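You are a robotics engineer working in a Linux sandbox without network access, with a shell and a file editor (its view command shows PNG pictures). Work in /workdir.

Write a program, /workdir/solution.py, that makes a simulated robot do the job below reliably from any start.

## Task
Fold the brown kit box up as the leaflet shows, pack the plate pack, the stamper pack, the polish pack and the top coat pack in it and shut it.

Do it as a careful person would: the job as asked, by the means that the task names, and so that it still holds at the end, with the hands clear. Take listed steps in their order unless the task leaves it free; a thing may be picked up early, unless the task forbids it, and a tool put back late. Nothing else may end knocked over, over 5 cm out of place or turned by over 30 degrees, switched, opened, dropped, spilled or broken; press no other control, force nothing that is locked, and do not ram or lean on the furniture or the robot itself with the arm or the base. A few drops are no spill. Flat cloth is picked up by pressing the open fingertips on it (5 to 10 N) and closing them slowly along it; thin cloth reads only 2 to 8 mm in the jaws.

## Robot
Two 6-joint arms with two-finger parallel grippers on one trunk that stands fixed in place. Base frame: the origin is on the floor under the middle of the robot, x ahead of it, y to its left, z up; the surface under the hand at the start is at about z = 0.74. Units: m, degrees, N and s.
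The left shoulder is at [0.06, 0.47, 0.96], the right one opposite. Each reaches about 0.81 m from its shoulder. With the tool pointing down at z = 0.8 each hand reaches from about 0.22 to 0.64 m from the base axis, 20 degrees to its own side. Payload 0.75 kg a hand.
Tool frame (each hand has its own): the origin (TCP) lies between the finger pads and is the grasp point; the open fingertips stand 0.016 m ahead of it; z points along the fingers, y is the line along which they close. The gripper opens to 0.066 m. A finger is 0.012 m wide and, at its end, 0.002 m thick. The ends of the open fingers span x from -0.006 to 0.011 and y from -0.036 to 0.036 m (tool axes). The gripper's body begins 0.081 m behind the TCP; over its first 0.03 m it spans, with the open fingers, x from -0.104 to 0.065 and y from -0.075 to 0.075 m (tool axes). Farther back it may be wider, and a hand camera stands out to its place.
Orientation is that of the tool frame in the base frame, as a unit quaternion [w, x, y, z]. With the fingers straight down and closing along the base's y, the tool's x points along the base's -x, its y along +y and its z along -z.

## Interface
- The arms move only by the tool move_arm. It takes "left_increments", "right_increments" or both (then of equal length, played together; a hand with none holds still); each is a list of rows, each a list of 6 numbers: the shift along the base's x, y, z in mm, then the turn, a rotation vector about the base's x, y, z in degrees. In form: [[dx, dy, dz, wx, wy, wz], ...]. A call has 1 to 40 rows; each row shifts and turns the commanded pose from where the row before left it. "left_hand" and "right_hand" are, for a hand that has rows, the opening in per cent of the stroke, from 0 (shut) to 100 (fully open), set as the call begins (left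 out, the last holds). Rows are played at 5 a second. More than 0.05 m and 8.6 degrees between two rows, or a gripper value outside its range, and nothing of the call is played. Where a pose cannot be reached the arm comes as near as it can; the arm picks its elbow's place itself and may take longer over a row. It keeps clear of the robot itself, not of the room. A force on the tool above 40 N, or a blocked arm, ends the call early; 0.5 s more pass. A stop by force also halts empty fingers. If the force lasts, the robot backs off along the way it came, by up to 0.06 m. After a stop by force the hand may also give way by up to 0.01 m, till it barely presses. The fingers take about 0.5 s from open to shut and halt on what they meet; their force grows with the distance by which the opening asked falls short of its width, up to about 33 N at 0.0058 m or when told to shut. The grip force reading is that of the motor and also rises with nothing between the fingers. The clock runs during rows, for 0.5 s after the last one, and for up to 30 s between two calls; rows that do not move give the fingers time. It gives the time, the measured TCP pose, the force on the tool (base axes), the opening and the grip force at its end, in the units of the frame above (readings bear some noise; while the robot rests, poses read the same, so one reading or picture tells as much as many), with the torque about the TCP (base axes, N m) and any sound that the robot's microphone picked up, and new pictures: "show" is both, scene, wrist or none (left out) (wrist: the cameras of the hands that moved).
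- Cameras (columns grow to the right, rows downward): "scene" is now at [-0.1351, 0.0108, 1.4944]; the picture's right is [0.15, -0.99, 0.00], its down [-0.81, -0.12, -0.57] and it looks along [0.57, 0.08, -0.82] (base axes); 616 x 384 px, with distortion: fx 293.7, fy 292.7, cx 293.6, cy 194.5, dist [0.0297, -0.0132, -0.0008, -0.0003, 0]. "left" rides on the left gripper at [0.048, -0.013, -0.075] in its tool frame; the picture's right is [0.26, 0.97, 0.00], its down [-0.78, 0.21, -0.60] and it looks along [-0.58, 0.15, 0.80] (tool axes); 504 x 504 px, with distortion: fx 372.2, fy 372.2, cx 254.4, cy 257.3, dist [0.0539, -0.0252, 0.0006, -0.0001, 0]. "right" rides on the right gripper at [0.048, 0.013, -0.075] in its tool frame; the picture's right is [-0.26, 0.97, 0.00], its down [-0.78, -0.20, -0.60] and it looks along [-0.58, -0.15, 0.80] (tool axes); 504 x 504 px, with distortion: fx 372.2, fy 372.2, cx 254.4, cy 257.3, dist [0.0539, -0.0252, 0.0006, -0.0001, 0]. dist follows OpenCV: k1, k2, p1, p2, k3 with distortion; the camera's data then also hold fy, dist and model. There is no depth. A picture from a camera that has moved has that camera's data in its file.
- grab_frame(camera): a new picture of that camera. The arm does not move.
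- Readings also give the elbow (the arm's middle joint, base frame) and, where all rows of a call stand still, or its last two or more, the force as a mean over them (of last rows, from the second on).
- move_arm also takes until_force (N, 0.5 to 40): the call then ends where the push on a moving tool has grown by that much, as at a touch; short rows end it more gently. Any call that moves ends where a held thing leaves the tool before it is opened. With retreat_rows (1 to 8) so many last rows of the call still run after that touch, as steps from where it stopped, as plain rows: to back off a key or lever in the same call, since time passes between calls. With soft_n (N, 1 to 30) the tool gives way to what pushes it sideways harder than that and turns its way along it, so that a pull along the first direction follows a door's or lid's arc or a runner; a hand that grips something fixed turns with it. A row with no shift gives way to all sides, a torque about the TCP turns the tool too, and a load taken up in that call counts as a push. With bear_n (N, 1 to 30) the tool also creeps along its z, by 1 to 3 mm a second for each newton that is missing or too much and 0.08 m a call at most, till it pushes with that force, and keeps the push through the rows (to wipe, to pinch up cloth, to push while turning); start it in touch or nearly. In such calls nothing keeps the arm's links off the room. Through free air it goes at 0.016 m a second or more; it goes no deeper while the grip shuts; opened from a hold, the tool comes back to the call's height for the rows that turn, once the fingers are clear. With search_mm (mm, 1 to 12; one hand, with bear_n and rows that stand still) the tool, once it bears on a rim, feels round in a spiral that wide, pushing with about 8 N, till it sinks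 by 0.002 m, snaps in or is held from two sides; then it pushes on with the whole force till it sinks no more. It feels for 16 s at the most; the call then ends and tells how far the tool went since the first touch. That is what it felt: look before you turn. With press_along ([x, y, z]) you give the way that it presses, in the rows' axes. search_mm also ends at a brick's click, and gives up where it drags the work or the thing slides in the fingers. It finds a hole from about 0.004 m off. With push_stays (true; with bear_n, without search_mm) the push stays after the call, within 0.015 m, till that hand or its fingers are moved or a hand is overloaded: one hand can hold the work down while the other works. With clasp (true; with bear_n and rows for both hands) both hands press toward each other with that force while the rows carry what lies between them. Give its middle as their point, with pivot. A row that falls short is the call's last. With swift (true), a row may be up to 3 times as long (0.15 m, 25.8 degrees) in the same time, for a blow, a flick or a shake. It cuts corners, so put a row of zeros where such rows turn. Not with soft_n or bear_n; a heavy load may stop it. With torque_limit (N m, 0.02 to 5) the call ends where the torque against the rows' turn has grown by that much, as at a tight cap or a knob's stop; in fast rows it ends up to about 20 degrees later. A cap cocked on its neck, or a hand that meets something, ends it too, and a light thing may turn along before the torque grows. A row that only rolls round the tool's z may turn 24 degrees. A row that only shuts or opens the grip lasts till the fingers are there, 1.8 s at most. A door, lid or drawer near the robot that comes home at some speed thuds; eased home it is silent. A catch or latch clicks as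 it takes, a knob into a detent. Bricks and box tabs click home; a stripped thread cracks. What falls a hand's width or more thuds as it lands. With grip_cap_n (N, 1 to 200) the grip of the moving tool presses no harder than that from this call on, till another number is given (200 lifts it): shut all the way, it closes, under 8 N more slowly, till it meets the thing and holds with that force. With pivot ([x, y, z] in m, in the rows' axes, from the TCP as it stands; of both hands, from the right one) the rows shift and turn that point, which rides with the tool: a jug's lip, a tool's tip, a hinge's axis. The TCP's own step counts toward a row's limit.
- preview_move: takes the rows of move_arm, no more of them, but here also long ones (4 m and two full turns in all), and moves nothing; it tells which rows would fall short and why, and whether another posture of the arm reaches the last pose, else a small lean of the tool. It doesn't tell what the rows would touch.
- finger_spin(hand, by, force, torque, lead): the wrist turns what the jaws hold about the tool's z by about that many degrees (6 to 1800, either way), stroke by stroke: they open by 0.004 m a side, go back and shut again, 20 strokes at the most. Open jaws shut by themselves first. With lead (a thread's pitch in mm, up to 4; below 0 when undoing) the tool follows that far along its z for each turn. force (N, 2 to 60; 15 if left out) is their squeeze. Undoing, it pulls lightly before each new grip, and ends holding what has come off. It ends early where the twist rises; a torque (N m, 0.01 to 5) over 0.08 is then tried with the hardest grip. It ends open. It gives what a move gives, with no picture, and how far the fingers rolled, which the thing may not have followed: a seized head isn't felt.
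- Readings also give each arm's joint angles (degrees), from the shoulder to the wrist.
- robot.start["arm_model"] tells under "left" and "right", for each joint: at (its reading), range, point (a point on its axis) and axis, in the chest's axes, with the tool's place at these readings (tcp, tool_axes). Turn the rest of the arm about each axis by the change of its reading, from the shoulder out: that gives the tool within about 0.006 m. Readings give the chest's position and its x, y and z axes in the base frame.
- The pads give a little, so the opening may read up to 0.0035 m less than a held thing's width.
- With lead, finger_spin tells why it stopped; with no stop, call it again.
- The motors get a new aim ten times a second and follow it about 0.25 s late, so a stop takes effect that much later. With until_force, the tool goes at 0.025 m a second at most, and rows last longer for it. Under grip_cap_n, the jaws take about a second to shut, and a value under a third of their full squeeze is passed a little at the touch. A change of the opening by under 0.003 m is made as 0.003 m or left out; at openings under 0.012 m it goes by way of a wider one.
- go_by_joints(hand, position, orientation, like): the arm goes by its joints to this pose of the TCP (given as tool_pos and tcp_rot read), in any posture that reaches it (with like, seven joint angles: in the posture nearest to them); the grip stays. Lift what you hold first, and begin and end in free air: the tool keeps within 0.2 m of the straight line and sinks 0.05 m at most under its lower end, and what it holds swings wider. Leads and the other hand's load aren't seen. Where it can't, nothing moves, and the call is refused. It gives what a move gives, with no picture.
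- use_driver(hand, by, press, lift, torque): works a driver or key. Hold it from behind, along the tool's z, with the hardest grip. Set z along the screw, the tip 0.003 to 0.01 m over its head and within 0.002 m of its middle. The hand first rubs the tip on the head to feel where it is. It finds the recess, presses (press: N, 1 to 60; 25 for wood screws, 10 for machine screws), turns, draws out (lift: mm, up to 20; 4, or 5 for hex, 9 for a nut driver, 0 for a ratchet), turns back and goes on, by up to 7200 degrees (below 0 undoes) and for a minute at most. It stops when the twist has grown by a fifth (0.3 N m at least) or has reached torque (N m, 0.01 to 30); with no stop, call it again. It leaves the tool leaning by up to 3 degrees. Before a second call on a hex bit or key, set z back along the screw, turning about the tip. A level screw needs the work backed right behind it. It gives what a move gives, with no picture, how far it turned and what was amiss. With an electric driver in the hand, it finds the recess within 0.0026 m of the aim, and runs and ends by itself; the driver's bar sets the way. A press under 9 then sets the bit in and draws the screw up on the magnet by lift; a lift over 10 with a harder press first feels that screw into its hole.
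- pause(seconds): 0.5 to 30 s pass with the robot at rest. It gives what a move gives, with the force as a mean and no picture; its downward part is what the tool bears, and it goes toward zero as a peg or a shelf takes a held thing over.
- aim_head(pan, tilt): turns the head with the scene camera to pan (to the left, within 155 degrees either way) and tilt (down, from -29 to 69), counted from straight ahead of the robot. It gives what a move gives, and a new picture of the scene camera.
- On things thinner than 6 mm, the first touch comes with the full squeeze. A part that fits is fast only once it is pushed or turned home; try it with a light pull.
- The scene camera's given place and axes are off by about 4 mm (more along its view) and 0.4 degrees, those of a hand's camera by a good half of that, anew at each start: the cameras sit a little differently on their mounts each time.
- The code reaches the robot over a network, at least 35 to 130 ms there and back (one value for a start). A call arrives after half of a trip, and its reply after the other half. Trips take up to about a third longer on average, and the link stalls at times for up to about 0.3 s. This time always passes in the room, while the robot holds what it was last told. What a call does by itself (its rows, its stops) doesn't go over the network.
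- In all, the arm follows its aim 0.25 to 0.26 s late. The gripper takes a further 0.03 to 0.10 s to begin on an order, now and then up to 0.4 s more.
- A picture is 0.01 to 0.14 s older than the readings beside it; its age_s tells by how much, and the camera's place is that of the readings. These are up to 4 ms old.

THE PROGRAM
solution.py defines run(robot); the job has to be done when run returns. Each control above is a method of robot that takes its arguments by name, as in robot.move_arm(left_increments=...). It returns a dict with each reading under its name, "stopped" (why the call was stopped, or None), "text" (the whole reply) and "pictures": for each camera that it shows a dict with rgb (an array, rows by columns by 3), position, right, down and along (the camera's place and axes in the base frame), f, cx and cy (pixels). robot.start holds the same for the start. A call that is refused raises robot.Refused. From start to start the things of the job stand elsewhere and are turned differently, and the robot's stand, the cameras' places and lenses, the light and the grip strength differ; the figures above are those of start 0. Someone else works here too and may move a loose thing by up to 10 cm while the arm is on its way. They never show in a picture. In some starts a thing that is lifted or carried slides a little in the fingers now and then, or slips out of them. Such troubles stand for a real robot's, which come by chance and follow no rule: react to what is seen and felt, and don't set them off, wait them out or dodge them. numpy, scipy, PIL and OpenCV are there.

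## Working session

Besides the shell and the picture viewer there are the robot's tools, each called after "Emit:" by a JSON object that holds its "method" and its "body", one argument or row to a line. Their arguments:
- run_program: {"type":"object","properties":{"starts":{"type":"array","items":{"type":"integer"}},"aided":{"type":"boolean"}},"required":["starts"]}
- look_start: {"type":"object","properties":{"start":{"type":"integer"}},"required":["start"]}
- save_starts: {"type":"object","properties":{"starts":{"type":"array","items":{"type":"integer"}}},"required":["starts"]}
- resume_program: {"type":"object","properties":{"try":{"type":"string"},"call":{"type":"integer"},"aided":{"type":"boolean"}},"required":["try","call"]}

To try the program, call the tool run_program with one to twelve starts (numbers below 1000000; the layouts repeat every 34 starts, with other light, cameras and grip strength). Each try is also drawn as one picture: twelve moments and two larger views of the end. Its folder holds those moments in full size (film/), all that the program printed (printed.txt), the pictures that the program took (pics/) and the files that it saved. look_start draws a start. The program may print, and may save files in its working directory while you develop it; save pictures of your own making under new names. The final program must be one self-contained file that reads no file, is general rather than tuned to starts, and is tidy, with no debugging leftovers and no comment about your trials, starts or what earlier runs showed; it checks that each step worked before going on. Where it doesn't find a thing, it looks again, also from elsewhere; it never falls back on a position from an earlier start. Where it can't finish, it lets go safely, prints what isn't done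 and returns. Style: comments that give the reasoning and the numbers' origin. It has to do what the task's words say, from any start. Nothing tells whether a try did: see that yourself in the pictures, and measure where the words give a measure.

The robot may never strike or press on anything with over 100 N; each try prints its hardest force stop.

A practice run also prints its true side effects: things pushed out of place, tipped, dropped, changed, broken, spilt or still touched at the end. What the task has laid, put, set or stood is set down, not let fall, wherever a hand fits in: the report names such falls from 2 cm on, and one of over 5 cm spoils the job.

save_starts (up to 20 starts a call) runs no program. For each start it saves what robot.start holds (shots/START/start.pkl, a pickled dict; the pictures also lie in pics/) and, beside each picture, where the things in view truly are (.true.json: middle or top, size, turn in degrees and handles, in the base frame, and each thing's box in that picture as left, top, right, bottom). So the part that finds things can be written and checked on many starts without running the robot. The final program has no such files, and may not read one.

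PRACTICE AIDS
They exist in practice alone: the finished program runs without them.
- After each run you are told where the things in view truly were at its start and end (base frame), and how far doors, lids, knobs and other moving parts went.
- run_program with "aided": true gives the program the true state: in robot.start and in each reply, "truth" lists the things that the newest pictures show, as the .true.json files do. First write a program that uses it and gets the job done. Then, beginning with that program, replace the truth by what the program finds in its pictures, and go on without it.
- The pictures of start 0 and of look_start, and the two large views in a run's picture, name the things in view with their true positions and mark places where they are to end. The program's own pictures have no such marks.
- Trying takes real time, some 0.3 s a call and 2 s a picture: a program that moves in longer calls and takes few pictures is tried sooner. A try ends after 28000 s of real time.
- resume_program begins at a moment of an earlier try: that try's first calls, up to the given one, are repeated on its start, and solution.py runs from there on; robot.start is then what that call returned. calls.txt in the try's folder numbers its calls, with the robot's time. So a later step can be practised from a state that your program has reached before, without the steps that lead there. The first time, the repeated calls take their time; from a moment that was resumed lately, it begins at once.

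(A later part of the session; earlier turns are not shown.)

```bash
cd /workdir; cat src/5hand.py
```

```text
# ---------------------------------------------------------------- handling the blank
DOWN = frame(-Z, -U)
SLIDE = 12      # N on the blank while it is slid, enough to keep both fingers down
HOLD = 23       # N on the blank, which the table then holds with a fifth of that
FRICTION = 7    # N that the joints' friction takes of a downward push, and adds to its reading
MOST_FORCE = 28  # N in the reading; the robot stops at 40


def leaning(toward, lean, aside=np.zeros(3), slant=0):
    """Fingers down, their tips leading by `lean` degrees one way and `slant` another."""
    along = toward * np.sin(rad(lean)) - Z * np.cos(rad(lean))
    return along * np.cos(rad(slant)) + aside * np.sin(rad(slant))


def reaching(hand, *places):
    """Axes that lean outward just enough to reach these places, the camera toward the arm."""
    away = [(place - shoulder(hand.side)) * [1, 1, 0] for place in places]
    heading = unit(sum(map(unit, away)))
    lean = np.arcsin(np.clip((max(map(norm, away)) - 0.5) / 0.216, 0, 0.7))
    return frame(leaning(heading, deg(lean)), -heading)


def tipped(hand, place, axes):
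    """A pose, tipped about the jaws' line as little as keeps the arm from stretching and the wrist from straightening."""
    for angle in sorted(range(-46, 47, 2), key=abs):
        q = hand.joints_for(place, axes @ turn(V * rad(angle)))
        if q is not None and q[2] > LOWEST[2] + rad(8) and q[4] > LOWEST[4] + rad(6) and abs(q[3]) < np.pi / 2:
            if angle: print('    tipped', hand.name, angle)  #D
            return place, axes @ turn(V * rad(angle))
    return place, axes


def within_reach(hand, place, axes):
    """A pose in free air, drawn toward the shoulder if the arm is too short for it."""
    inward = unit((shoulder(hand.side) - place) * [1, 1, 0])
    poses = [(place + inward * shift, axes) for shift in np.arange(0, 0.08, 0.004)]
    return next((pose for pose in poses if hand.joints_for(*pose) is not None), poses[0])


class Work:
    """Looking at the box and the basic ways of touching it."""

    def __init__(self, robot):
        self.rig = Rig(robot)
        self.box = None
        self.shapes = [{}]  # the sets of crease angles between which a picture has to decide
        self.edge = 0.0     # x of the table's near edge
        self.white = {}     # the table's colour in each camera
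        self.pins = {}      # the point of the box that a hand presses on

    def find_blank(self):
        """Find the flat box. F is the hand by its front wall, L the one by its lid."""
        self.park(*self.rig.hands.values())
        for pan in (0, 20, -20, None):
            picture = self.rig.picture('scene')
            view = View(picture)
            self.white['scene'] = table_colour(view, table_grid(0.01)[25:45, 20:130])
            score, _, x, y, yaw = search(view, self.white['scene'], Box(0.4, 0, 0, 1), rad(np.arange(0, 360, 4)))
            if score > 0.55:
                break
            if pan is None:
                raise Stuck('the flat box is not in sight')
            self.rig.take(self.rig.robot.aim_head(pan=pan, tilt=55))
        self.box = Box(x, y, (yaw + np.pi / 2) % np.pi - np.pi / 2, 1 if np.cos(yaw) > 0 else -1)
        self.survey = Survey(self.rig, self.box)
        self.survey.see('scene', picture, reach=6)
        names = ('left', 'right') if self.box.mirror < 0 else ('right', 'left')
        self.F, self.L = (self.rig.hands[name] for name in names)
        self.calibrate()
        self.find_table_edge()

    def park(self, *hands):
        """Wait high and to the side, where the head sees the whole table."""
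        self.lift(*hands)
        self.rig.swing({hand: (np.array([0.27, 0.52 * hand.side, 0.99]), DOWN) for hand in hands},
                       opening={hand: STROKE for hand in hands})

    def calibrate(self):
        """Views of the blank from three sides tell each arm's offsets, and its camera's colour cast."""
        for hand in (self.F, self.L):
            whites = []
            for x, y, z, heading, lean in ((0.33, 0.22, 0.92, 25, 10), (0.4, 0.2, 0.88, 85, 0),
                                           (0.47, 0.14, 0.87, 140, 10)):
                axes = turn(Z * -hand.side * rad(heading)) @ turn(V * rad(lean)) @ DOWN
                self.rig.swing({hand: (np.array([x, y * hand.side, z]), axes)}, rest=2)
                self.expect_box()
                picture = self.rig.picture(hand.name)
                self.survey.see(hand.name, picture, reach=60)
                whites.append(table_colour(View(picture)))
            # The coldest of them has the least card in it.
            self.white[hand.name] = min(whites, key=lambda white: white[0] / white[2])
            self.park(hand)

    def find_table_edge(self):
        view = self.survey.view('scene', self.rig.picture('scene'))[0]
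        grid = table_grid(0.004)[:, 75:300]
        table = sample(cardness(view, self.white['scene']), view.project(grid)) < -0.5
        # The edge runs along y; things on it only hide the table, so most columns tell it.
        runs = cv2.erode(table.astype(np.uint8), np.ones((5, 1)), anchor=(0, 0))
        self.edge = np.percentile(grid[runs.argmax(axis=0), 0, 0][runs.any(axis=0)], 30)

    def look(self, hand=None, creases=None, reach=14, skip=()):
        camera = hand.name if hand else 'scene'
        return self.survey.see(camera, self.rig.picture(camera), creases, reach if hand else min(reach, 6), skip)

    def look_from_end(self, hand, skip=()):
        """From above the hand's own end of the base, where both corners stand out against the table."""
        out = V if hand is self.L else -V
        self.use(hand)
        self.approach(hand, self.box.pose(out * 190 + 135 * Z, -Z, out), STROKE)
        self.survey.loosen(3, 1.5)
        self.look(hand, reach=20, skip=skip)

    def measure(self, name, angles, hand=None):
        """A crease's angle: the one of those given whose outline best matches the picture, refined."""
        camera = hand.name if hand else 'scene'
        picture = self.rig.picture(camera)
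        view = self.survey.view(camera, picture)[0]
        moving = carried_by(name)
        pixels = np.mgrid[2:view.level.shape[1]:2 + 3 * bool(hand), 2:view.level.shape[0]:2 + 3 * bool(hand)]
        pixels = pixels.reshape(2, -1).T.astype(float)
        rays, seen = view.rays(pixels), sample(cardness(view, self.white[camera]), pixels)
        to_crease = self.box.world(self.box.on(name, np.r_[PANELS[name][1], 0])) - view.place
        over_table = view.place[0] + rays[:, 0] * (view.place[2] - TABLE) / np.maximum(-rays[:, 2], 1e-6) > self.edge
        keep = (seen != 0) & over_table & (norm(np.cross(rays, to_crease), axis=1) < 0.3 * norm(rays, axis=1))
        rays, seen = rays[keep], seen[keep]
        keep = np.isinf(meets(self.box, view.place, rays, [other for other in PANELS if other not in moving]))
        scores = []
        for self.box.angle[name] in angles:
            scores.append(seen[keep] @ np.isfinite(meets(self.box, view.place, rays[keep], moving)))
        self.box.angle[name] = float(angles[int(np.argmax(scores))])
        self.survey.see(camera, picture, {name: 4.0}, 14 if hand else 6)
        note(self, 'measured ' + name)  #D
        return self.box.angle[name]

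    def tip(self, hand):
        return self.box.local(hand.pose()[0])

    def use(self, hand, gap=0.0, toward=None, axes=None):
        """Give paths for the middle of the fingertips, or for the finger on one side."""
        hand.spot = FINGERTIP
        if toward is not None:
            hand.spot = FINGERTIP + V * np.sign(axes[:, 1] @ self.box.axes @ toward) * (gap / 2 + 0.001)

    def approach(self, hand, pose, gap, height=130):
        here, axes = hand.pose(hand.goal)
        z = TABLE + height / 1000
        if here[2] < z - 0.005:
            self.rig.move({hand: [within_reach(hand, np.r_[here[:2], z], axes)]}, speed=0.15, rest=0)
        self.rig.swing({hand: within_reach(hand, np.r_[pose[0][:2], max(z, pose[0][2])], pose[1])}, opening={hand: gap})
        self.rig.settle(hand, pose, speed=0.15)

    def feel_down(self, hand, pose, depths):
        """Step down by so many mm from a pose till the tool meets something; whether it did."""
        for depth in depths:
            before = hand.pose()[0][2]
            self.rig.move({hand: [(pose[0] - depth / 1000 * Z, pose[1])]}, speed=0.03, free=False)
            now = hand.pose()[0][2]
            # A stretched arm trails by some mm in free air too, but it keeps moving.
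            if now - hand.pose(hand.goal)[0][2] > 0.0025 and (before - now < 0.001 or hand.force[2] > FRICTION + 5):
                return True
        return False

    def land(self, hand, pose, height):
        """Lower the fingertip on something so many mm thick, which also tells the arm's height."""
        corner = 5 * abs(pose[1][2, 0])
        if not self.feel_down(hand, (np.r_[pose[0][:2], TABLE + (height + corner) / 1000], pose[1]), np.arange(3, 16, 2.5)):
            raise Stuck('the %s hand found nothing to rest on' % hand.name)
        if abs(off := self.tip(hand)[2] - height - corner) > 4: print('    landed', hand.name, round(off, 1))  #D
        self.survey.touched(hand, height)
        return self.tip(hand)[2]

    def bear(self, hand, force, way=-Z):
        """Press down with a force. The motors overcome the joints' friction, which then keeps the force on as they ease off."""
        place, axes = hand.pose(hand.goal)
        level = hand.joints_for(np.r_[place[:2], max(place[2], hand.pose()[0][2] - 0.002)], axes)
        hand.goal = hand.goal if level is None else level
        self.ease(hand)
        for _ in range(4):
            more = min(12, force + FRICTION - hand.force[2], MOST_FORCE + 4 - norm(hand.force))
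            if more > 2:
                self.ease(hand, more * way)
        self.ease(hand, min(0, force - hand.force[2]) * way)
        self.level(hand)
        if abs(hand.force[2] - force) > 5 or norm(hand.force) > 30: print('    bear', self.rig.calls, hand.name, force, round(hand.push[2]), hand.force)  #D

    def ease(self, hand, more=np.zeros(3)):
        """Stand still, pushing so much more, with the motors in the middle of their friction, where the readings are truest."""
        hand.heading = np.zeros(6)
        self.rig.play({hand: [hand.goal] * 2}, free=False, rest=0, push={hand: hand.push + self.box.axes @ more})

    def level(self, hand):
        """Roll the hand till both fingers bear, for the box would spin under one.

        The torque tells which one bears more. The load changes over within half a degree, so the step is halved at each turn.
        A roll about the arm's own heading leaves shoulder and elbow at rest, whose friction would add up to 25 N to the reading.
        """
        step, growth = 0.0, 1.3
        heading = turn(Z * -hand.side * hand.q[0]) @ U
        seq = []  #D
        for _ in range(6):
            place, axes = hand.pose(hand.goal)
            line = unit(np.cross(axes[:, 1], Z))
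            torque = hand.torque @ line
            seq.append(round(torque, 2))  #D
            if abs(torque) < 0.1 + 0.008 * hand.force[2]:
                break
            if step * torque < 0:
                step, growth = -step / 2, 1.0
            else:
                step = step * growth or np.copysign(rad(0.7), torque)
            roll = heading * step * np.clip(1 / (heading @ line), -2.5, 2.5)
            self.rig.move({hand: [(place, turn(roll) @ axes)]}, free=False, push={hand: hand.push})
            self.ease(hand)
        builtins.print(self.rig.calls, hand.name, round(hand.push[2]), round(hand.force[2]), *seq, file=open('level.txt', 'a'))  #D

    def press(self, hand, point, axes):
        """Set both open fingers on the card, so that it cannot turn under them."""
        place = self.box.world(point)
        self.lift(hand, height=30)
        self.use(hand)
        axes = tipped(hand, place, axes)[1]
        self.approach(hand, within_reach(hand, np.r_[place[:2], TABLE + 0.075], axes), STROKE)
        self.expect_box()
        self.rig.settle(hand, (place + 0.015 * Z, axes), speed=0.15)
        self.expect_box()
        self.land(hand, (place, axes), max(CARD, point[2]))
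        self.pins[hand.name] = point

    def pinch(self, hand):
        """Shut the fingers; whether they hold card. It reads 0.6 to 2 mm, and empty fingers 0.3 at most."""
        self.rig.play({hand: [hand.goal]}, free=False, opening={hand: 0}, rest=8, grip_cap_n=15)
        if hand.gap < 0.0008: print('    gap', round(hand.gap * 1000, 1))  #D
        return hand.gap > 0.00045

    def release(self, hand, gap=STROKE):
        self.rig.play({hand: [hand.goal]}, free=False, opening={hand: gap}, rest=3, grip_cap_n=200)

    def brace(self, hand, force):
        self.rig.play({hand: [hand.goal]}, free=False, rest=0, push={hand: self.box.axes @ force + Z * hand.push[2]})

    def lift(self, *hands, height=130):
        poses = {hand: hand.pose(hand.goal) for hand in hands if hand.pose(hand.goal)[0][2] < TABLE + height / 1000 - 0.005}
        for hand in hands:
            self.pins.pop(hand.name, None)
        if poses:
            self.rig.move({hand: [within_reach(hand, place + 0.012 * Z, axes)] for hand, (place, axes) in poses.items()},
                          speed=0.04, free=False, rest=0)
            self.rig.move({hand: [within_reach(hand, np.r_[place[:2], TABLE + height / 1000], axes)]
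                           for hand, (place, axes) in poses.items()}, speed=0.15)

    def let_go(self):
        """After a mishap: open the fingers, go straight up and out of the way."""
        for hand in self.rig.hands.values():
            for step in (lambda: self.rig.play({hand: [hand.goal]}, free=False, opening={hand: max(hand.gap, 0.03)},
                                               rest=3, grip_cap_n=200),
                         lambda: self.lift(hand), lambda: self.park(hand)):
                try:
                    step()
                except Stuck:
                    continue

    def slide(self, hands, x, y, yaw=0.0):
        """Slide the box under the fingers that press on it; whether it has got there."""
        box, goal = self.box, np.array([x, y, yaw])
        force = SLIDE if len(hands) == 1 else 0.7 * SLIDE
        for tried in range(3):
            start, paths, push = np.array([box.x, box.y, box.yaw]), {}, {}
            if norm((goal - start) * [1, 1, 0.2]) < 0.013 or (tried and len(hands) == 1 and abs(yaw - box.yaw) > rad(9)):
                break
            for hand in hands:
                self.bear(hand, force)
                place, axes = hand.pose(hand.goal)
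                paths[hand] = [tipped(hand, Box(*way, box.mirror).world(box.local(place)), turn(Z * (way[2] - box.yaw)) @ axes)
                               for way in np.linspace(start, goal, 7)[1:]]
                # The table holds back with a good quarter of the force.
                push[hand] = force * (0.28 * unit(paths[hand][-1][0] - place + 1e-6) - Z)
            self.rig.move(paths, speed=0.06, spin=20, free=False, push=push, rest=2)
            self.rig.play({hand: [hand.goal] for hand in hands}, free=False, rest=0, push={hand: -force * Z for hand in hands})
            box.x, box.y, box.yaw = goal
            self.find_box()
        return norm([x - box.x, y - box.y]) < 0.025 and abs(yaw - box.yaw) < rad(6)

    def square(self, x, y):
        """Slide the box to a place and square to the robot with both hands, far apart on it."""
        box = self.box
        # Each takes the flat blank the nearer to its end, the farther that lies from it.
        aside = 1000 * (box.y - y) * self.F.side
        for hand, v in ((self.F, -20 if box.angle['far side'] else np.clip(aside - 60, -180, -120)),
                        (self.L, 220 if box.angle['far side'] else np.clip(aside + 200, 220, 350))):
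            point = (0, v, 0)
            self.press(hand, point, reaching(hand, box.world(point), Box(x, y, 0, box.mirror).world(point)))
        arrived = self.slide((self.F, self.L), x, y)
        self.park(self.F, self.L)
        if not arrived:
            raise Stuck('the box does not slide into place')

    def search_box(self, picture, turns, bonus):
        view = self.survey.view('scene', picture)[0]
        return search(view, self.white['scene'], self.box, self.box.yaw + rad(np.arange(-turns, turns + 1, 3)), self.edge, bonus)

    def expect_box(self):
        score, _, x, y, yaw = self.search_box(self.rig.picture('scene'), 39, 0.06)
        if norm([x - self.box.x, y - self.box.y, 0.15 * (yaw - self.box.yaw)]) > 0.02:
            note(self, 'moved? %.2f %.3f %.3f %.0f' % (score, x, y, deg(yaw)))  #D
            raise Stuck('the box has been moved')

    def find_box(self, turns=30):
        """Search the whole table for the box, in each of the shapes that it may have."""
        picture, matches = self.rig.picture('scene'), []
        for shape in self.shapes:
            self.box.angle.update(shape)
            matches.append(self.search_box(picture, turns, 0.0))
        best = np.argmax([match[1] for match in matches])
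        score, _, *place = matches[best]
        if score < 0.4:
            raise Stuck('the box is not in sight')
        self.box.angle.update(self.shapes[best])
        self.box.x, self.box.y, self.box.yaw = place
        if len(matches) > 1: note(self, 'shapes %s' % (np.array(matches)[:, 1] / 100).round())  #D
        self.survey.loosen(6, 3)
        self.survey.see('scene', picture, reach=6)
        if score < .5: note(self, 'found %.2f' % score)  #D

    def hold(self, hand, point, lean=None, camera_side=None, to=None):
        """Pin the box at a point, after sliding it square to a place: x, and y toward the front hand."""
        def pin():
            if self.pins.get(hand.name) != point:
                self.press(hand, point, self.tilted(hand, lean, camera_side) if lean else reaching(hand, self.box.world(point)))

        if to is not None:
            to = to[0], to[1] * self.F.side
            # A box that stands far askew, or turns under one hand, takes both.
            if abs(self.box.yaw) < rad(15):
                pin()
            if abs(self.box.yaw) >= rad(15) or not self.slide((hand,), *to):
                note(self, 'squaring')  #D
                self.park(self.F, self.L)
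                self.square(*to)
        pin()
        self.bear(hand, HOLD)

    def tilted(self, hand, lean, camera_side):
        """Axes for holding: the tips lead toward the other hand, and the jaws open along u."""
        return self.box.pose(Z, leaning(V if hand is self.F else -V, lean), camera_side)[1]

    def edge_poses(self, edge, inward, aside, slant, camera_side):
        """Poses by depth past an edge, height and lean, with the jaws opening across the edge."""
        def at(depth, z, lean):
            along = leaning(inward, lean, aside, slant)
            x = np.cross(inward * np.cos(rad(lean)) + Z * np.sin(rad(lean)), along)
            return self.box.pose(np.r_[edge, 0] + inward * depth + Z * z, along, x * np.sign(x @ camera_side))
        return at

    def pry(self, hand, at, inward, force, width, top):
        """Lift a flat panel's edge to the height `top` with the pad of the finger that stands outside it.

        Friction alone lifts it the first 2 mm, and the crease keeps about half of that.
        On a second pass the slanted pad gets under the edge and carries it up.
        """
        rig, way = self.rig, self.box.axes @ inward

        def depth():
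            return (hand.pose()[0] - at(0, 0, 8)[0]) @ way * 1000

        def raise_edge(edge, lean, height, unstuck=-np.inf):
            """Gives the heights ordered last and as the tip left the table, its depth then, and whether the edge still stops it."""
            rig.settle(hand, at(edge - 5, 6, lean), within=0.004, speed=0.03)
            floor = self.land(hand, at(edge - 5, 0, lean), 0)
            z = leaving = floor - 2.4
            met = now = depth()
            for _ in range(20):
                rig.move({hand: [at(edge, z, lean)]}, speed=0.015, free=False, rest=0, push={hand: way * force})
                note_pry(self, hand, at, inward)  #D
                # As the table lets go of the tip, the push slides it in. It is raised only once it has stopped.
                sliding, now = depth() > now + 0.8, depth()
                hand.give_way(waist=sliding)
                risen = self.tip(hand)[2] - floor
                leaving, met = z if risen < 0.6 else leaving, now if risen < 1.2 else met
                stopped = now < min(met + 3, 8)
                if not stopped or (risen > height and not sliding):
                    break
                if not sliding:
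                    # The joints' friction holds the tip down for some mm more; meanwhile the blank creeps.
                    z = max(z + (0.8 if risen > 0.3 else 1.2), unstuck - 1 if now > edge - 1 else z)
            note_pry(self, hand, at, inward, True)  #D
            return z, leaving, met, stopped

        edge = -0.5
        for _ in range(3):
            z, leaving, met, stopped = raise_edge(edge, 6, 1.9)
            if stopped:
                # Sinking while it lets go, the pad would wipe the edge flat again.
                rig.move({hand: [at(edge, z + 1.5, 6)]}, speed=0.003, free=False, push={hand: -0.5 * way})
                edge = met
                z = raise_edge(edge, 11, 0.3, leaving)[0]
                break
            edge = max(met, -2) if met < 7 else edge - 4
        # Friction creeps, so this lift is made in one go.
        ups = np.linspace(0, top, round(top / 6.3) + 1)[1:]
        ins = width - np.sqrt(width ** 2 - ups ** 2)
        rig.move({hand: [at(edge + step, z + up, np.interp(up, [6, 19, 38], [17, 20, 23])) for step, up in zip(ins, ups)]},
                 speed=0.03, free=False, push={hand: hand.push})
        note_pry(self, hand, at, inward, 2)  #D

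    def prying(self, hand, holder, name, at, out, width):
        """Lift a panel's edge to about 45 degrees, a little differently each time, till the caller is content."""
        for force in (2.3, 2.3, 2.8, 1.9, 2.5, 3.2):
            self.use(hand, STROKE, out, at(0, 0, 8)[1])
            self.approach(hand, at(-8, 50, 8), STROKE, height=100)
            self.survey.loosen(3, 1.5)
            self.look(hand, reach=20)
            self.brace(holder, 2 * out)
            self.level(holder)
            if self.box.angle[name] < 15:
                self.pry(hand, at, -out, force, width, 0.72 * width)
            else:
                self.rig.move({hand: [at(-8, 5, 20), at(8, 5, 25), at(0.38 * width, 0.55 * width, 25)]}, speed=0.05, free=False)
                self.box.angle[name] = 0.0
            yield
        raise Stuck('the %s would not come up' % name)
```

```bash
cd /workdir; cat src/6fold.py
```

```text
# ---------------------------------------------------------------- folding
# A crease springs back to about 0.6 of the angle at which it was held for some seconds.
CREEP_TIME = 9
HEEL = np.array([-0.104, 0, -0.095])    # the corner of the gripper's body, in tool axes
SEAT = (-68, -94.6)     # where on the front wall's crease the fingers work, so that the heel comes down within its length


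class Folding(Work):
    """The leaflet's steps 2 to 10. One hand holds the box and slides it to where the other can work.

    The places, as x and as y toward the front hand, keep that hand clear of the robot's deck
    and of the leaflet, and the edge that it pries on the table.
    """

    def straighten(self):
        self.square(max(0.37, self.edge + 0.08), 0.1 * self.F.side)

    def fold_over(self, name, holder, hand, edge, aside, slant, camera_side, most, rest, force=1.5):
        """Pry a flat panel up, and hold it over at the angle `most`, from which it springs back to `rest`."""
        box, rig = self.box, self.rig
        crease, out = np.r_[PANELS[name][1], 0], PANELS[name][2]
        width = (np.r_[edge, 0] - crease) @ out
        at = self.edge_poses(edge, -out, aside, slant, camera_side)

        def arc(angle):
            c, s, radius = np.cos(rad(angle)), np.sin(rad(angle)), width * np.interp(angle, [50, 80], [0.82, 0.69])
            return at(width - radius * c - 2 * s, radius * s - 2 * c, np.interp(angle, [25, 155], [22, 35]))

        self.moving = carried_by(name)  #D
        for _ in self.prying(hand, holder, name, at, out, width):
            # A push square to the panel makes up for the crease's, by which the soft arm would stay behind.
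            for angles in np.split(np.linspace(58, most, 9), 3):
                rig.move({hand: [arc(angle) for angle in angles]}, speed=0.07, free=False, rest=0,
                         push={hand: box.axes @ fold(out, angles[-1]) @ Z * force})
            rig.wait(CREEP_TIME)
            rig.move({hand: [arc(angle) for angle in np.linspace(most, 0.7 * rest, 6)]}, speed=0.1, free=False)
            self.brace(holder, 0 * U)
            self.lift(hand)
            self.survey.loosen(4, 2)
            self.look(hand, reach=28, skip=carried_by(name))
            # Near upright a panel is seen edge on and reads up to 20 degrees low.
            if self.measure(name, np.arange(0, 120, 5), hand) > min(0.85 * rest, 70):
                break
        box.angle[name] = rest
        self.moving = []  #D

    def take_edge(self, hand, holder, name, edge, height, lean):
        """Pry up the panel at either end of the blank and pinch it, 25 mm or so from its edge, at this height and lean."""
        out = PANELS[name][2]
        at = self.edge_poses(edge, -out, U, 0, -U)
        for _ in self.prying(hand, holder, name, at, out, (edge - np.array(PANELS[name][1])) @ out[:2]):
            peek(self, 'pried')  #D
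            self.rig.move({hand: [at(26, 29, 26)]}, speed=0.05, free=False, rest=0, push={hand: 0.5 * hand.push})
            self.brace(holder, 0 * U)
            # The hand follows the closing, so that the finger under the card stays where it is.
            for gap in (STROKE, 0.046, 0.026, 0.006):
                self.use(hand, gap, out, at(0, 0, 8)[1])
                self.rig.move({hand: [at(32, height, lean)]}, speed=0.05, free=False, rest=0, opening={hand: gap})
            self.use(hand)
            if self.pinch(hand):
                peek(self, 'pinched')  #D
                return
            self.lift(hand, height=60)
            self.release(hand)

    def far_side(self):
        # The holder stands nearly in line with the push, so that the blank doesn't turn.
        self.hold(self.L, (-62, 15, 0), to=(max(0.37, self.edge + 0.08), 0.1))
        self.fold_over('far side', self.L, self.F, (143.2, -20), V, 25, -V, 155, 82)
        self.park(self.F, self.L)

    def near_side(self):
        self.hold(self.F, (28, -60, 0), 28, -V, (max(0.45, self.edge + 0.18), 0.1))
        self.fold_over('near side', self.F, self.L, (-143.2, 20), -V, 25, V, 155, 82)
        self.park(self.F, self.L)

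    def ears(self, hand, wall, most):
        """Swing each ear round in the slot between the fingers, which also keeps its side upright."""
        box, rig = self.box, self.rig
        out = V if wall == 'back' else -V
        names = {'far %s ear' % wall: U, 'near %s ear' % wall: -U}

        def at(across, angle, height=32):
            along = out * np.cos(rad(angle)) - across * np.sin(rad(angle))
            crease = across * (93 if wall == 'front' else 91) + out * 92.1
            # Which way the camera faces is set by the range of the wrist's roll.
            return box.pose(crease + along * 46 + height * Z, leaning(-out, 10), along * across[0])

        def catch(across):
            """The angle at which the fingers find the ear. It is in line with its side unless an earlier try has moved it."""
            for angle in (0, 55, 100):
                self.approach(hand, at(across, angle), 0.05, height=85)
                if self.pinch(hand):
                    return angle
                self.release(hand, 0.03)
            raise Stuck('a %s ear is not between the fingers' % wall)

        self.look_from_end(hand, skip=names)
        for name, across in names.items():
            if box.angle[name] > 45:
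                continue
            self.moving = [name, PANELS[name][0]]  #D
            start = catch(across)
            self.release(hand, 0.005)
            rig.move({hand: [at(across, angle) for angle in np.linspace(start, most, 12)]}, speed=0.05, free=False)
            rig.wait(CREEP_TIME)
            rig.move({hand: [at(across, angle) for angle in np.linspace(most, 96, 6)]}, speed=0.06, free=False)
            if not self.pinch(hand):
                raise Stuck('the %s slipped out of the fingers' % name)
            # Pressed to the floor, the ear draws its side upright, which then springs back the less.
            rig.move({hand: [at(across, 96, 23)]}, speed=0.02, free=False, rest=8)
            peek(self, 'nudged')  #D
            self.release(hand, 0.03)
            self.lift(hand, height=85)
            box.angle[name] = 90.0
            peek(self, 'ear')  #D

    def hold_for_front(self):
        self.hold(self.L, (0, 75, 0), 34, -V, (max(0.42, self.edge + 0.12), 0.1))

    def front_ears(self):
        self.hold_for_front()
        self.ears(self.F, 'front', 155)

    def crease_top(self):
        """Crease the wall top while the front wall still lies on the table, then lift the wall a little.

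        The upright wall has no stop behind it, and would give before this crease does. Of the
        two creases 5 mm apart, a push along the table makes the lower one take the bend.
        """
        F, rig, box = self.F, self.rig, self.box
        at = self.edge_poses((0, 0), V, U, 0, -U)
        self.moving = carried_by('front')  #D
        self.take_edge(F, self.L, 'top', (0, -201), 24, 52)
        # The front wall has come up by as much as lays the inner wall between the fingertips.
        placings = [box.placing('inner', {'front': front, 'top': 28 - front, 'inner': 10}) for front in range(25)]
        held = min(((self.tip(F) - shift) @ matrix for matrix, shift in placings), key=lambda flat: abs(flat[2] - CARD / 2))
        print('    held', held)  #D

        def carry(front, top, inner):
            return at(*box.on('inner', held, {'front': front, 'top': top, 'inner': inner})[1:], 90 - front - top - inner)

        self.brace(self.L, -3.5 * V)
        rig.move({F: [carry(8, top, 10) for top in (25, 40, 56, 74)]}, speed=0.03, spin=15, free=False, push={F: box.axes @ V * 4})
        rig.wait(CREEP_TIME - 2)
        peek(self, 'held')  #D
        box.angle['top'] = 42.0
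        rig.move({F: [carry(8, 55, 5)]}, speed=0.04, free=False, rest=0)
        self.brace(self.L, 0 * V)
        rig.move({F: [carry(front, 45, 3) for front in (18, 32, 45, 58)]}, speed=0.04, free=False, rest=8)
        peek(self, 'lifted')  #D
        rig.move({F: [carry(44, 42, 3), carry(30, 42, 3)]}, speed=0.04, free=False)
        if not self.pinch(F):
            raise Stuck('the inner wall slipped out of the fingers')
        self.release(F)
        peek(self, 'dropped')  #D
        box.angle['front'] = 26.0

    def raise_front(self):
        """Get one finger behind the wall and push it up to the ears."""
        F, rig, box = self.F, self.rig, self.box
        at = self.edge_poses(SEAT, V, U, 0, -U)

        def behind(angle, radius, lean):
            c, s = np.cos(rad(angle)), np.sin(rad(angle))
            return at(-radius * c - 2 * s, radius * s - 2 * c, lean)

        self.use(F, STROKE, -V, at(0, 0, 0)[1])
        if self.tip(F)[2] > 90:
            self.approach(F, at(-75, 45, 35), STROKE)
        rig.move({F: [at(-75, 45, 35), at(-62, 14, 50), behind(24, 43, 58)]}, speed=0.04, free=False)
        # Leaning far over, the fingers let the inner wall pass under the leading one.
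        rig.move({F: [behind(45, 44, 66), behind(66, 45, 72), behind(82, 45, 74)]}, speed=0.04, free=False, rest=4,
                 push={F: box.axes @ V})
        up = self.measure('front', np.arange(0, 100, 5)) > 60
        box.angle['front'] = 50.0 if up else 26.0
        if not up:
            raise Stuck('the front wall did not come up')

    def close_top(self):
        """The leading finger folds the inner wall over and down, while the other keeps the front wall upright.

        Past upright the wall would throw the ears inward, so the push is trimmed to keep the fingers where it stands.
        """
        F, rig, box = self.F, self.rig, self.box
        at = self.edge_poses(SEAT, V, U, 0, -U)
        self.use(F)

        def step(angle, force):
            radius = np.interp(angle, [45, 65, 90, 120], [46, 40, 35, 33])
            behind = np.array([-0.75, np.interp(angle, [90, 120, 150, 160], [40, 33, 24, 22])])
            across = np.array([radius * np.sin(rad(angle)) + 4 * (angle > 100), 53 + radius * np.cos(rad(angle))]) - behind
            pose = at(*(behind + across / 2), deg(np.arctan2(across[1], across[0])))
            rig.move({F: [pose]}, speed=0.04, free=False, opening={F: norm(across) / 1000}, push={F: box.axes @ V * force})
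            miss = self.tip(F) - box.local(pose[0])
            if miss[2] > 12:
                raise Stuck('the inner wall does not go down')
            return miss[1]

        step(32, 0.8)
        upright, force = step(32, 1.6) - 1.8, 0.9
        for angle, ease in zip((32, 45, 55, 65, 77, 90, 102, 115, 130, 145, 160), (0, 0.1, 0.4, 0.3) + (0,) * 7):
            force -= ease
            for _ in range(3):
                miss = step(angle, force) - upright
                force = np.clip(force - miss / 4, -2, 3)
                if abs(miss) < 0.8 or angle > 110:
                    break
            if angle in (32, 55, 77, 102, 130, 160): peek(self, 'to %d f%.1f' % (angle, force))  #D

    def seat_tabs(self):
        """Pinched low, the tabs stand over their slots. The hand then tilts till its heel presses the wall top down."""
        F, rig = self.F, self.rig

        def at(depth, height, slant=0):
            return self.edge_poses(SEAT, V, -U, slant, -U)(depth, height, 0)

        rig.move({F: [at(8, 8)]}, speed=0.02, free=False, opening={F: 0.022})
        for _ in range(5):
            # The tabs scrape the floor on their way, so the fingers rise as they shut, to let the inner wall ride up.
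            rig.move({F: [at(3, 8), at(2.3, 16)]}, speed=0.006, free=False, opening={F: 0}, rest=4, grip_cap_n=18)
            peek(self, 'pinched %.1f %s' % (F.gap * 1000, self.tip(F)))  #D
            if F.gap < 0.0075:
                break
            rig.move({F: [at(4, 8)]}, speed=0.02, free=False, opening={F: F.gap + 0.003})
        if not 0.004 < F.gap < 0.0075:
            raise Stuck('the walls do not close round the ears')
        rig.move({F: [at(2.3, 12), at(2.3, 12, 32)]}, spin=15, free=False, opening={F: 0}, grip_cap_n=6)
        peek(self, 'tilted F%.0f' % norm(F.force))  #D
        F.spot = HEEL
        for force in (6, 11, 16, 20):
            if norm(F.force) < MOST_FORCE - 2:
                rig.play({F: [F.goal] * 2}, free=False, push={F: -force * Z}, rest=4)
                peek(self, 'press %d heel %s F%.0f' % (force, self.tip(F), norm(F.force)))  #D
        rig.play({F: [F.goal]}, free=False)
        self.use(F)
        self.release(F, 0.03)
        self.lift(F)

    def front_wall(self):
        box = self.box
        self.hold_for_front()
        if box.angle['front'] < 15:
            self.crease_top()
        else:
            self.look_from_end(self.F, skip=carried_by('front'))
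        self.raise_front()
        self.close_top()
        self.seat_tabs()
        self.park(self.F)
        # With the tabs out, the front wall falls back to about 52 degrees.
        box.angle.update(top=89.5, inner=89.5)
        if self.measure('front', np.arange(40, 95, 5)) < 75:
            box.angle.update(front=52.0, top=50.0, inner=45.0)
            raise Stuck('the tabs did not click home')
        box.angle.update({name: 89.5 for name in ('front', 'far side', 'near side')})
        self.moving = []  #D

    def hold_wall(self, lean):
        """Hold the tray by its front wall's top, which is only 6 mm wide and so takes a look from close by.

        The tray tips outward if it is pressed hard there, or not a little inward, or by the fingers' flanks.
        """
        F = self.F
        for v in (-89.5, -92, -87):
            self.lift(F, height=30)
            self.use(F)
            self.approach(F, (self.box.world((0, v, 110)), self.tilted(F, lean, V)), STROKE)
            self.survey.loosen(3, 1.5)
            was = self.box.y  #D
            self.look(F, {'front': 0.3}, reach=20)
            self.press(F, (0, v, 53.6), self.tilted(F, lean, V))
            z = self.tip(F)[2]  #D
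            self.bear(F, 13, 0.1 * V - Z)
            self.rig.picture(F.name); note(self, 'WALL %s dv %.1f z %.1f %.1f' % (LAST['count'], 1000 * (self.box.y - was) * self.box.mirror, z, self.tip(F)[2]))  #D
            if self.tip(F)[2] > 50.5:
                return
        raise Stuck('the fingers slide off the front wall')

    def hold_floor(self, to=None):
        self.hold(self.F, (0, -35, 0), 10, V, to)

    def back_ears(self):
        self.park(self.L)
        self.hold_floor((max(0.4, self.edge + 0.08), 0.02))
        self.hold_wall(25)
        self.ears(self.L, 'back', 160)
        self.park(self.F, self.L)

    def on_lid(self, back, lid, along, lean):
        """A fingertip on the lid's outer face, so many mm from its crease, at these angles of back wall and lid."""
        point = self.box.on('lid', (0, 146.7 + along, -1), {'back': back, 'lid': lid})
        return self.edge_poses((0, 94.6), -V, U, 0, -U)(94.6 - point[1], point[2], lean)

    def on_flap(self, back, lid, flap):
        """The fingertips on the flap and along it, at these angles of the three creases."""
        point = self.box.on('flap', (0, 347, 0), {'back': back, 'lid': lid, 'flap': flap})
        return self.edge_poses((0, 94.6), -V, U, 0, -U)(94.6 - point[1], point[2], 90 - back - lid - flap)

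    def hold_lid(self):
        self.hold(self.F, (-12, 185, 0), 24, V, (max(0.37, self.edge + 0.08), 0.135))

    def back_wall(self):
        """Stand the back wall up against the ears, with the flap for a handle, then lay the lid down again.

        Wings and flap can only be creased while the table backs the lid.
        """
        F, L, box, rig = self.F, self.L, self.box, self.rig
        self.hold_floor((max(0.37, self.edge + 0.08), 0.135))
        self.hold_lid()
        self.moving = carried_by('back')  #D
        self.take_edge(L, F, 'flap', (0, 373), 16, 35)
        box.angle['flap'] = 28.0
        self.hold_floor()
        # The lid's crease gives by some 8 degrees, so the way goes that much beyond upright.
        way = [self.on_flap(back, 0, np.interp(back, [0, 25, 95], [55, 45, -40])) for back in np.linspace(0, 95, 11)]
        rig.move({L: way}, speed=0.1, free=False, rest=5)
        upright = self.measure('back', np.arange(0, 110, 5)) > 70
        box.angle['back'] = 0.0
        rig.move({L: way[::-1]}, speed=0.1, free=False)
        rig.wait(CREEP_TIME)
        peek(self, 'down')  #D
        self.release(L)
        self.lift(L)
        if not upright:
            raise Stuck('the back wall did not come up')
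        self.press(L, (0, 305, 0), self.tilted(L, 20, -V))
        self.slide((F, L), max(0.43, self.edge + 0.16), 0.18 * F.side)
        self.lift(F)

    def near_wing(self):
        self.hold(self.L, (0, 305, 0), 20, -V, (max(0.43, self.edge + 0.16), 0.18))
        self.fold_over('near wing', self.L, self.F, (-130, 215), V, 15, -V, 162, 94)
        self.park(self.F, self.L)

    def far_wing(self):
        self.hold_lid()
        self.fold_over('far wing', self.F, self.L, (130, 270), -V, 25, V, 157, 94)

    def flap(self):
        """The flap is left short of upright: its spring against the inner wall is what keeps the box shut."""
        self.hold_lid()
        self.fold_over('flap', self.F, self.L, (0, 373), U, 0, -U, 120, 70, force=0)
        self.park(self.F, self.L)
```

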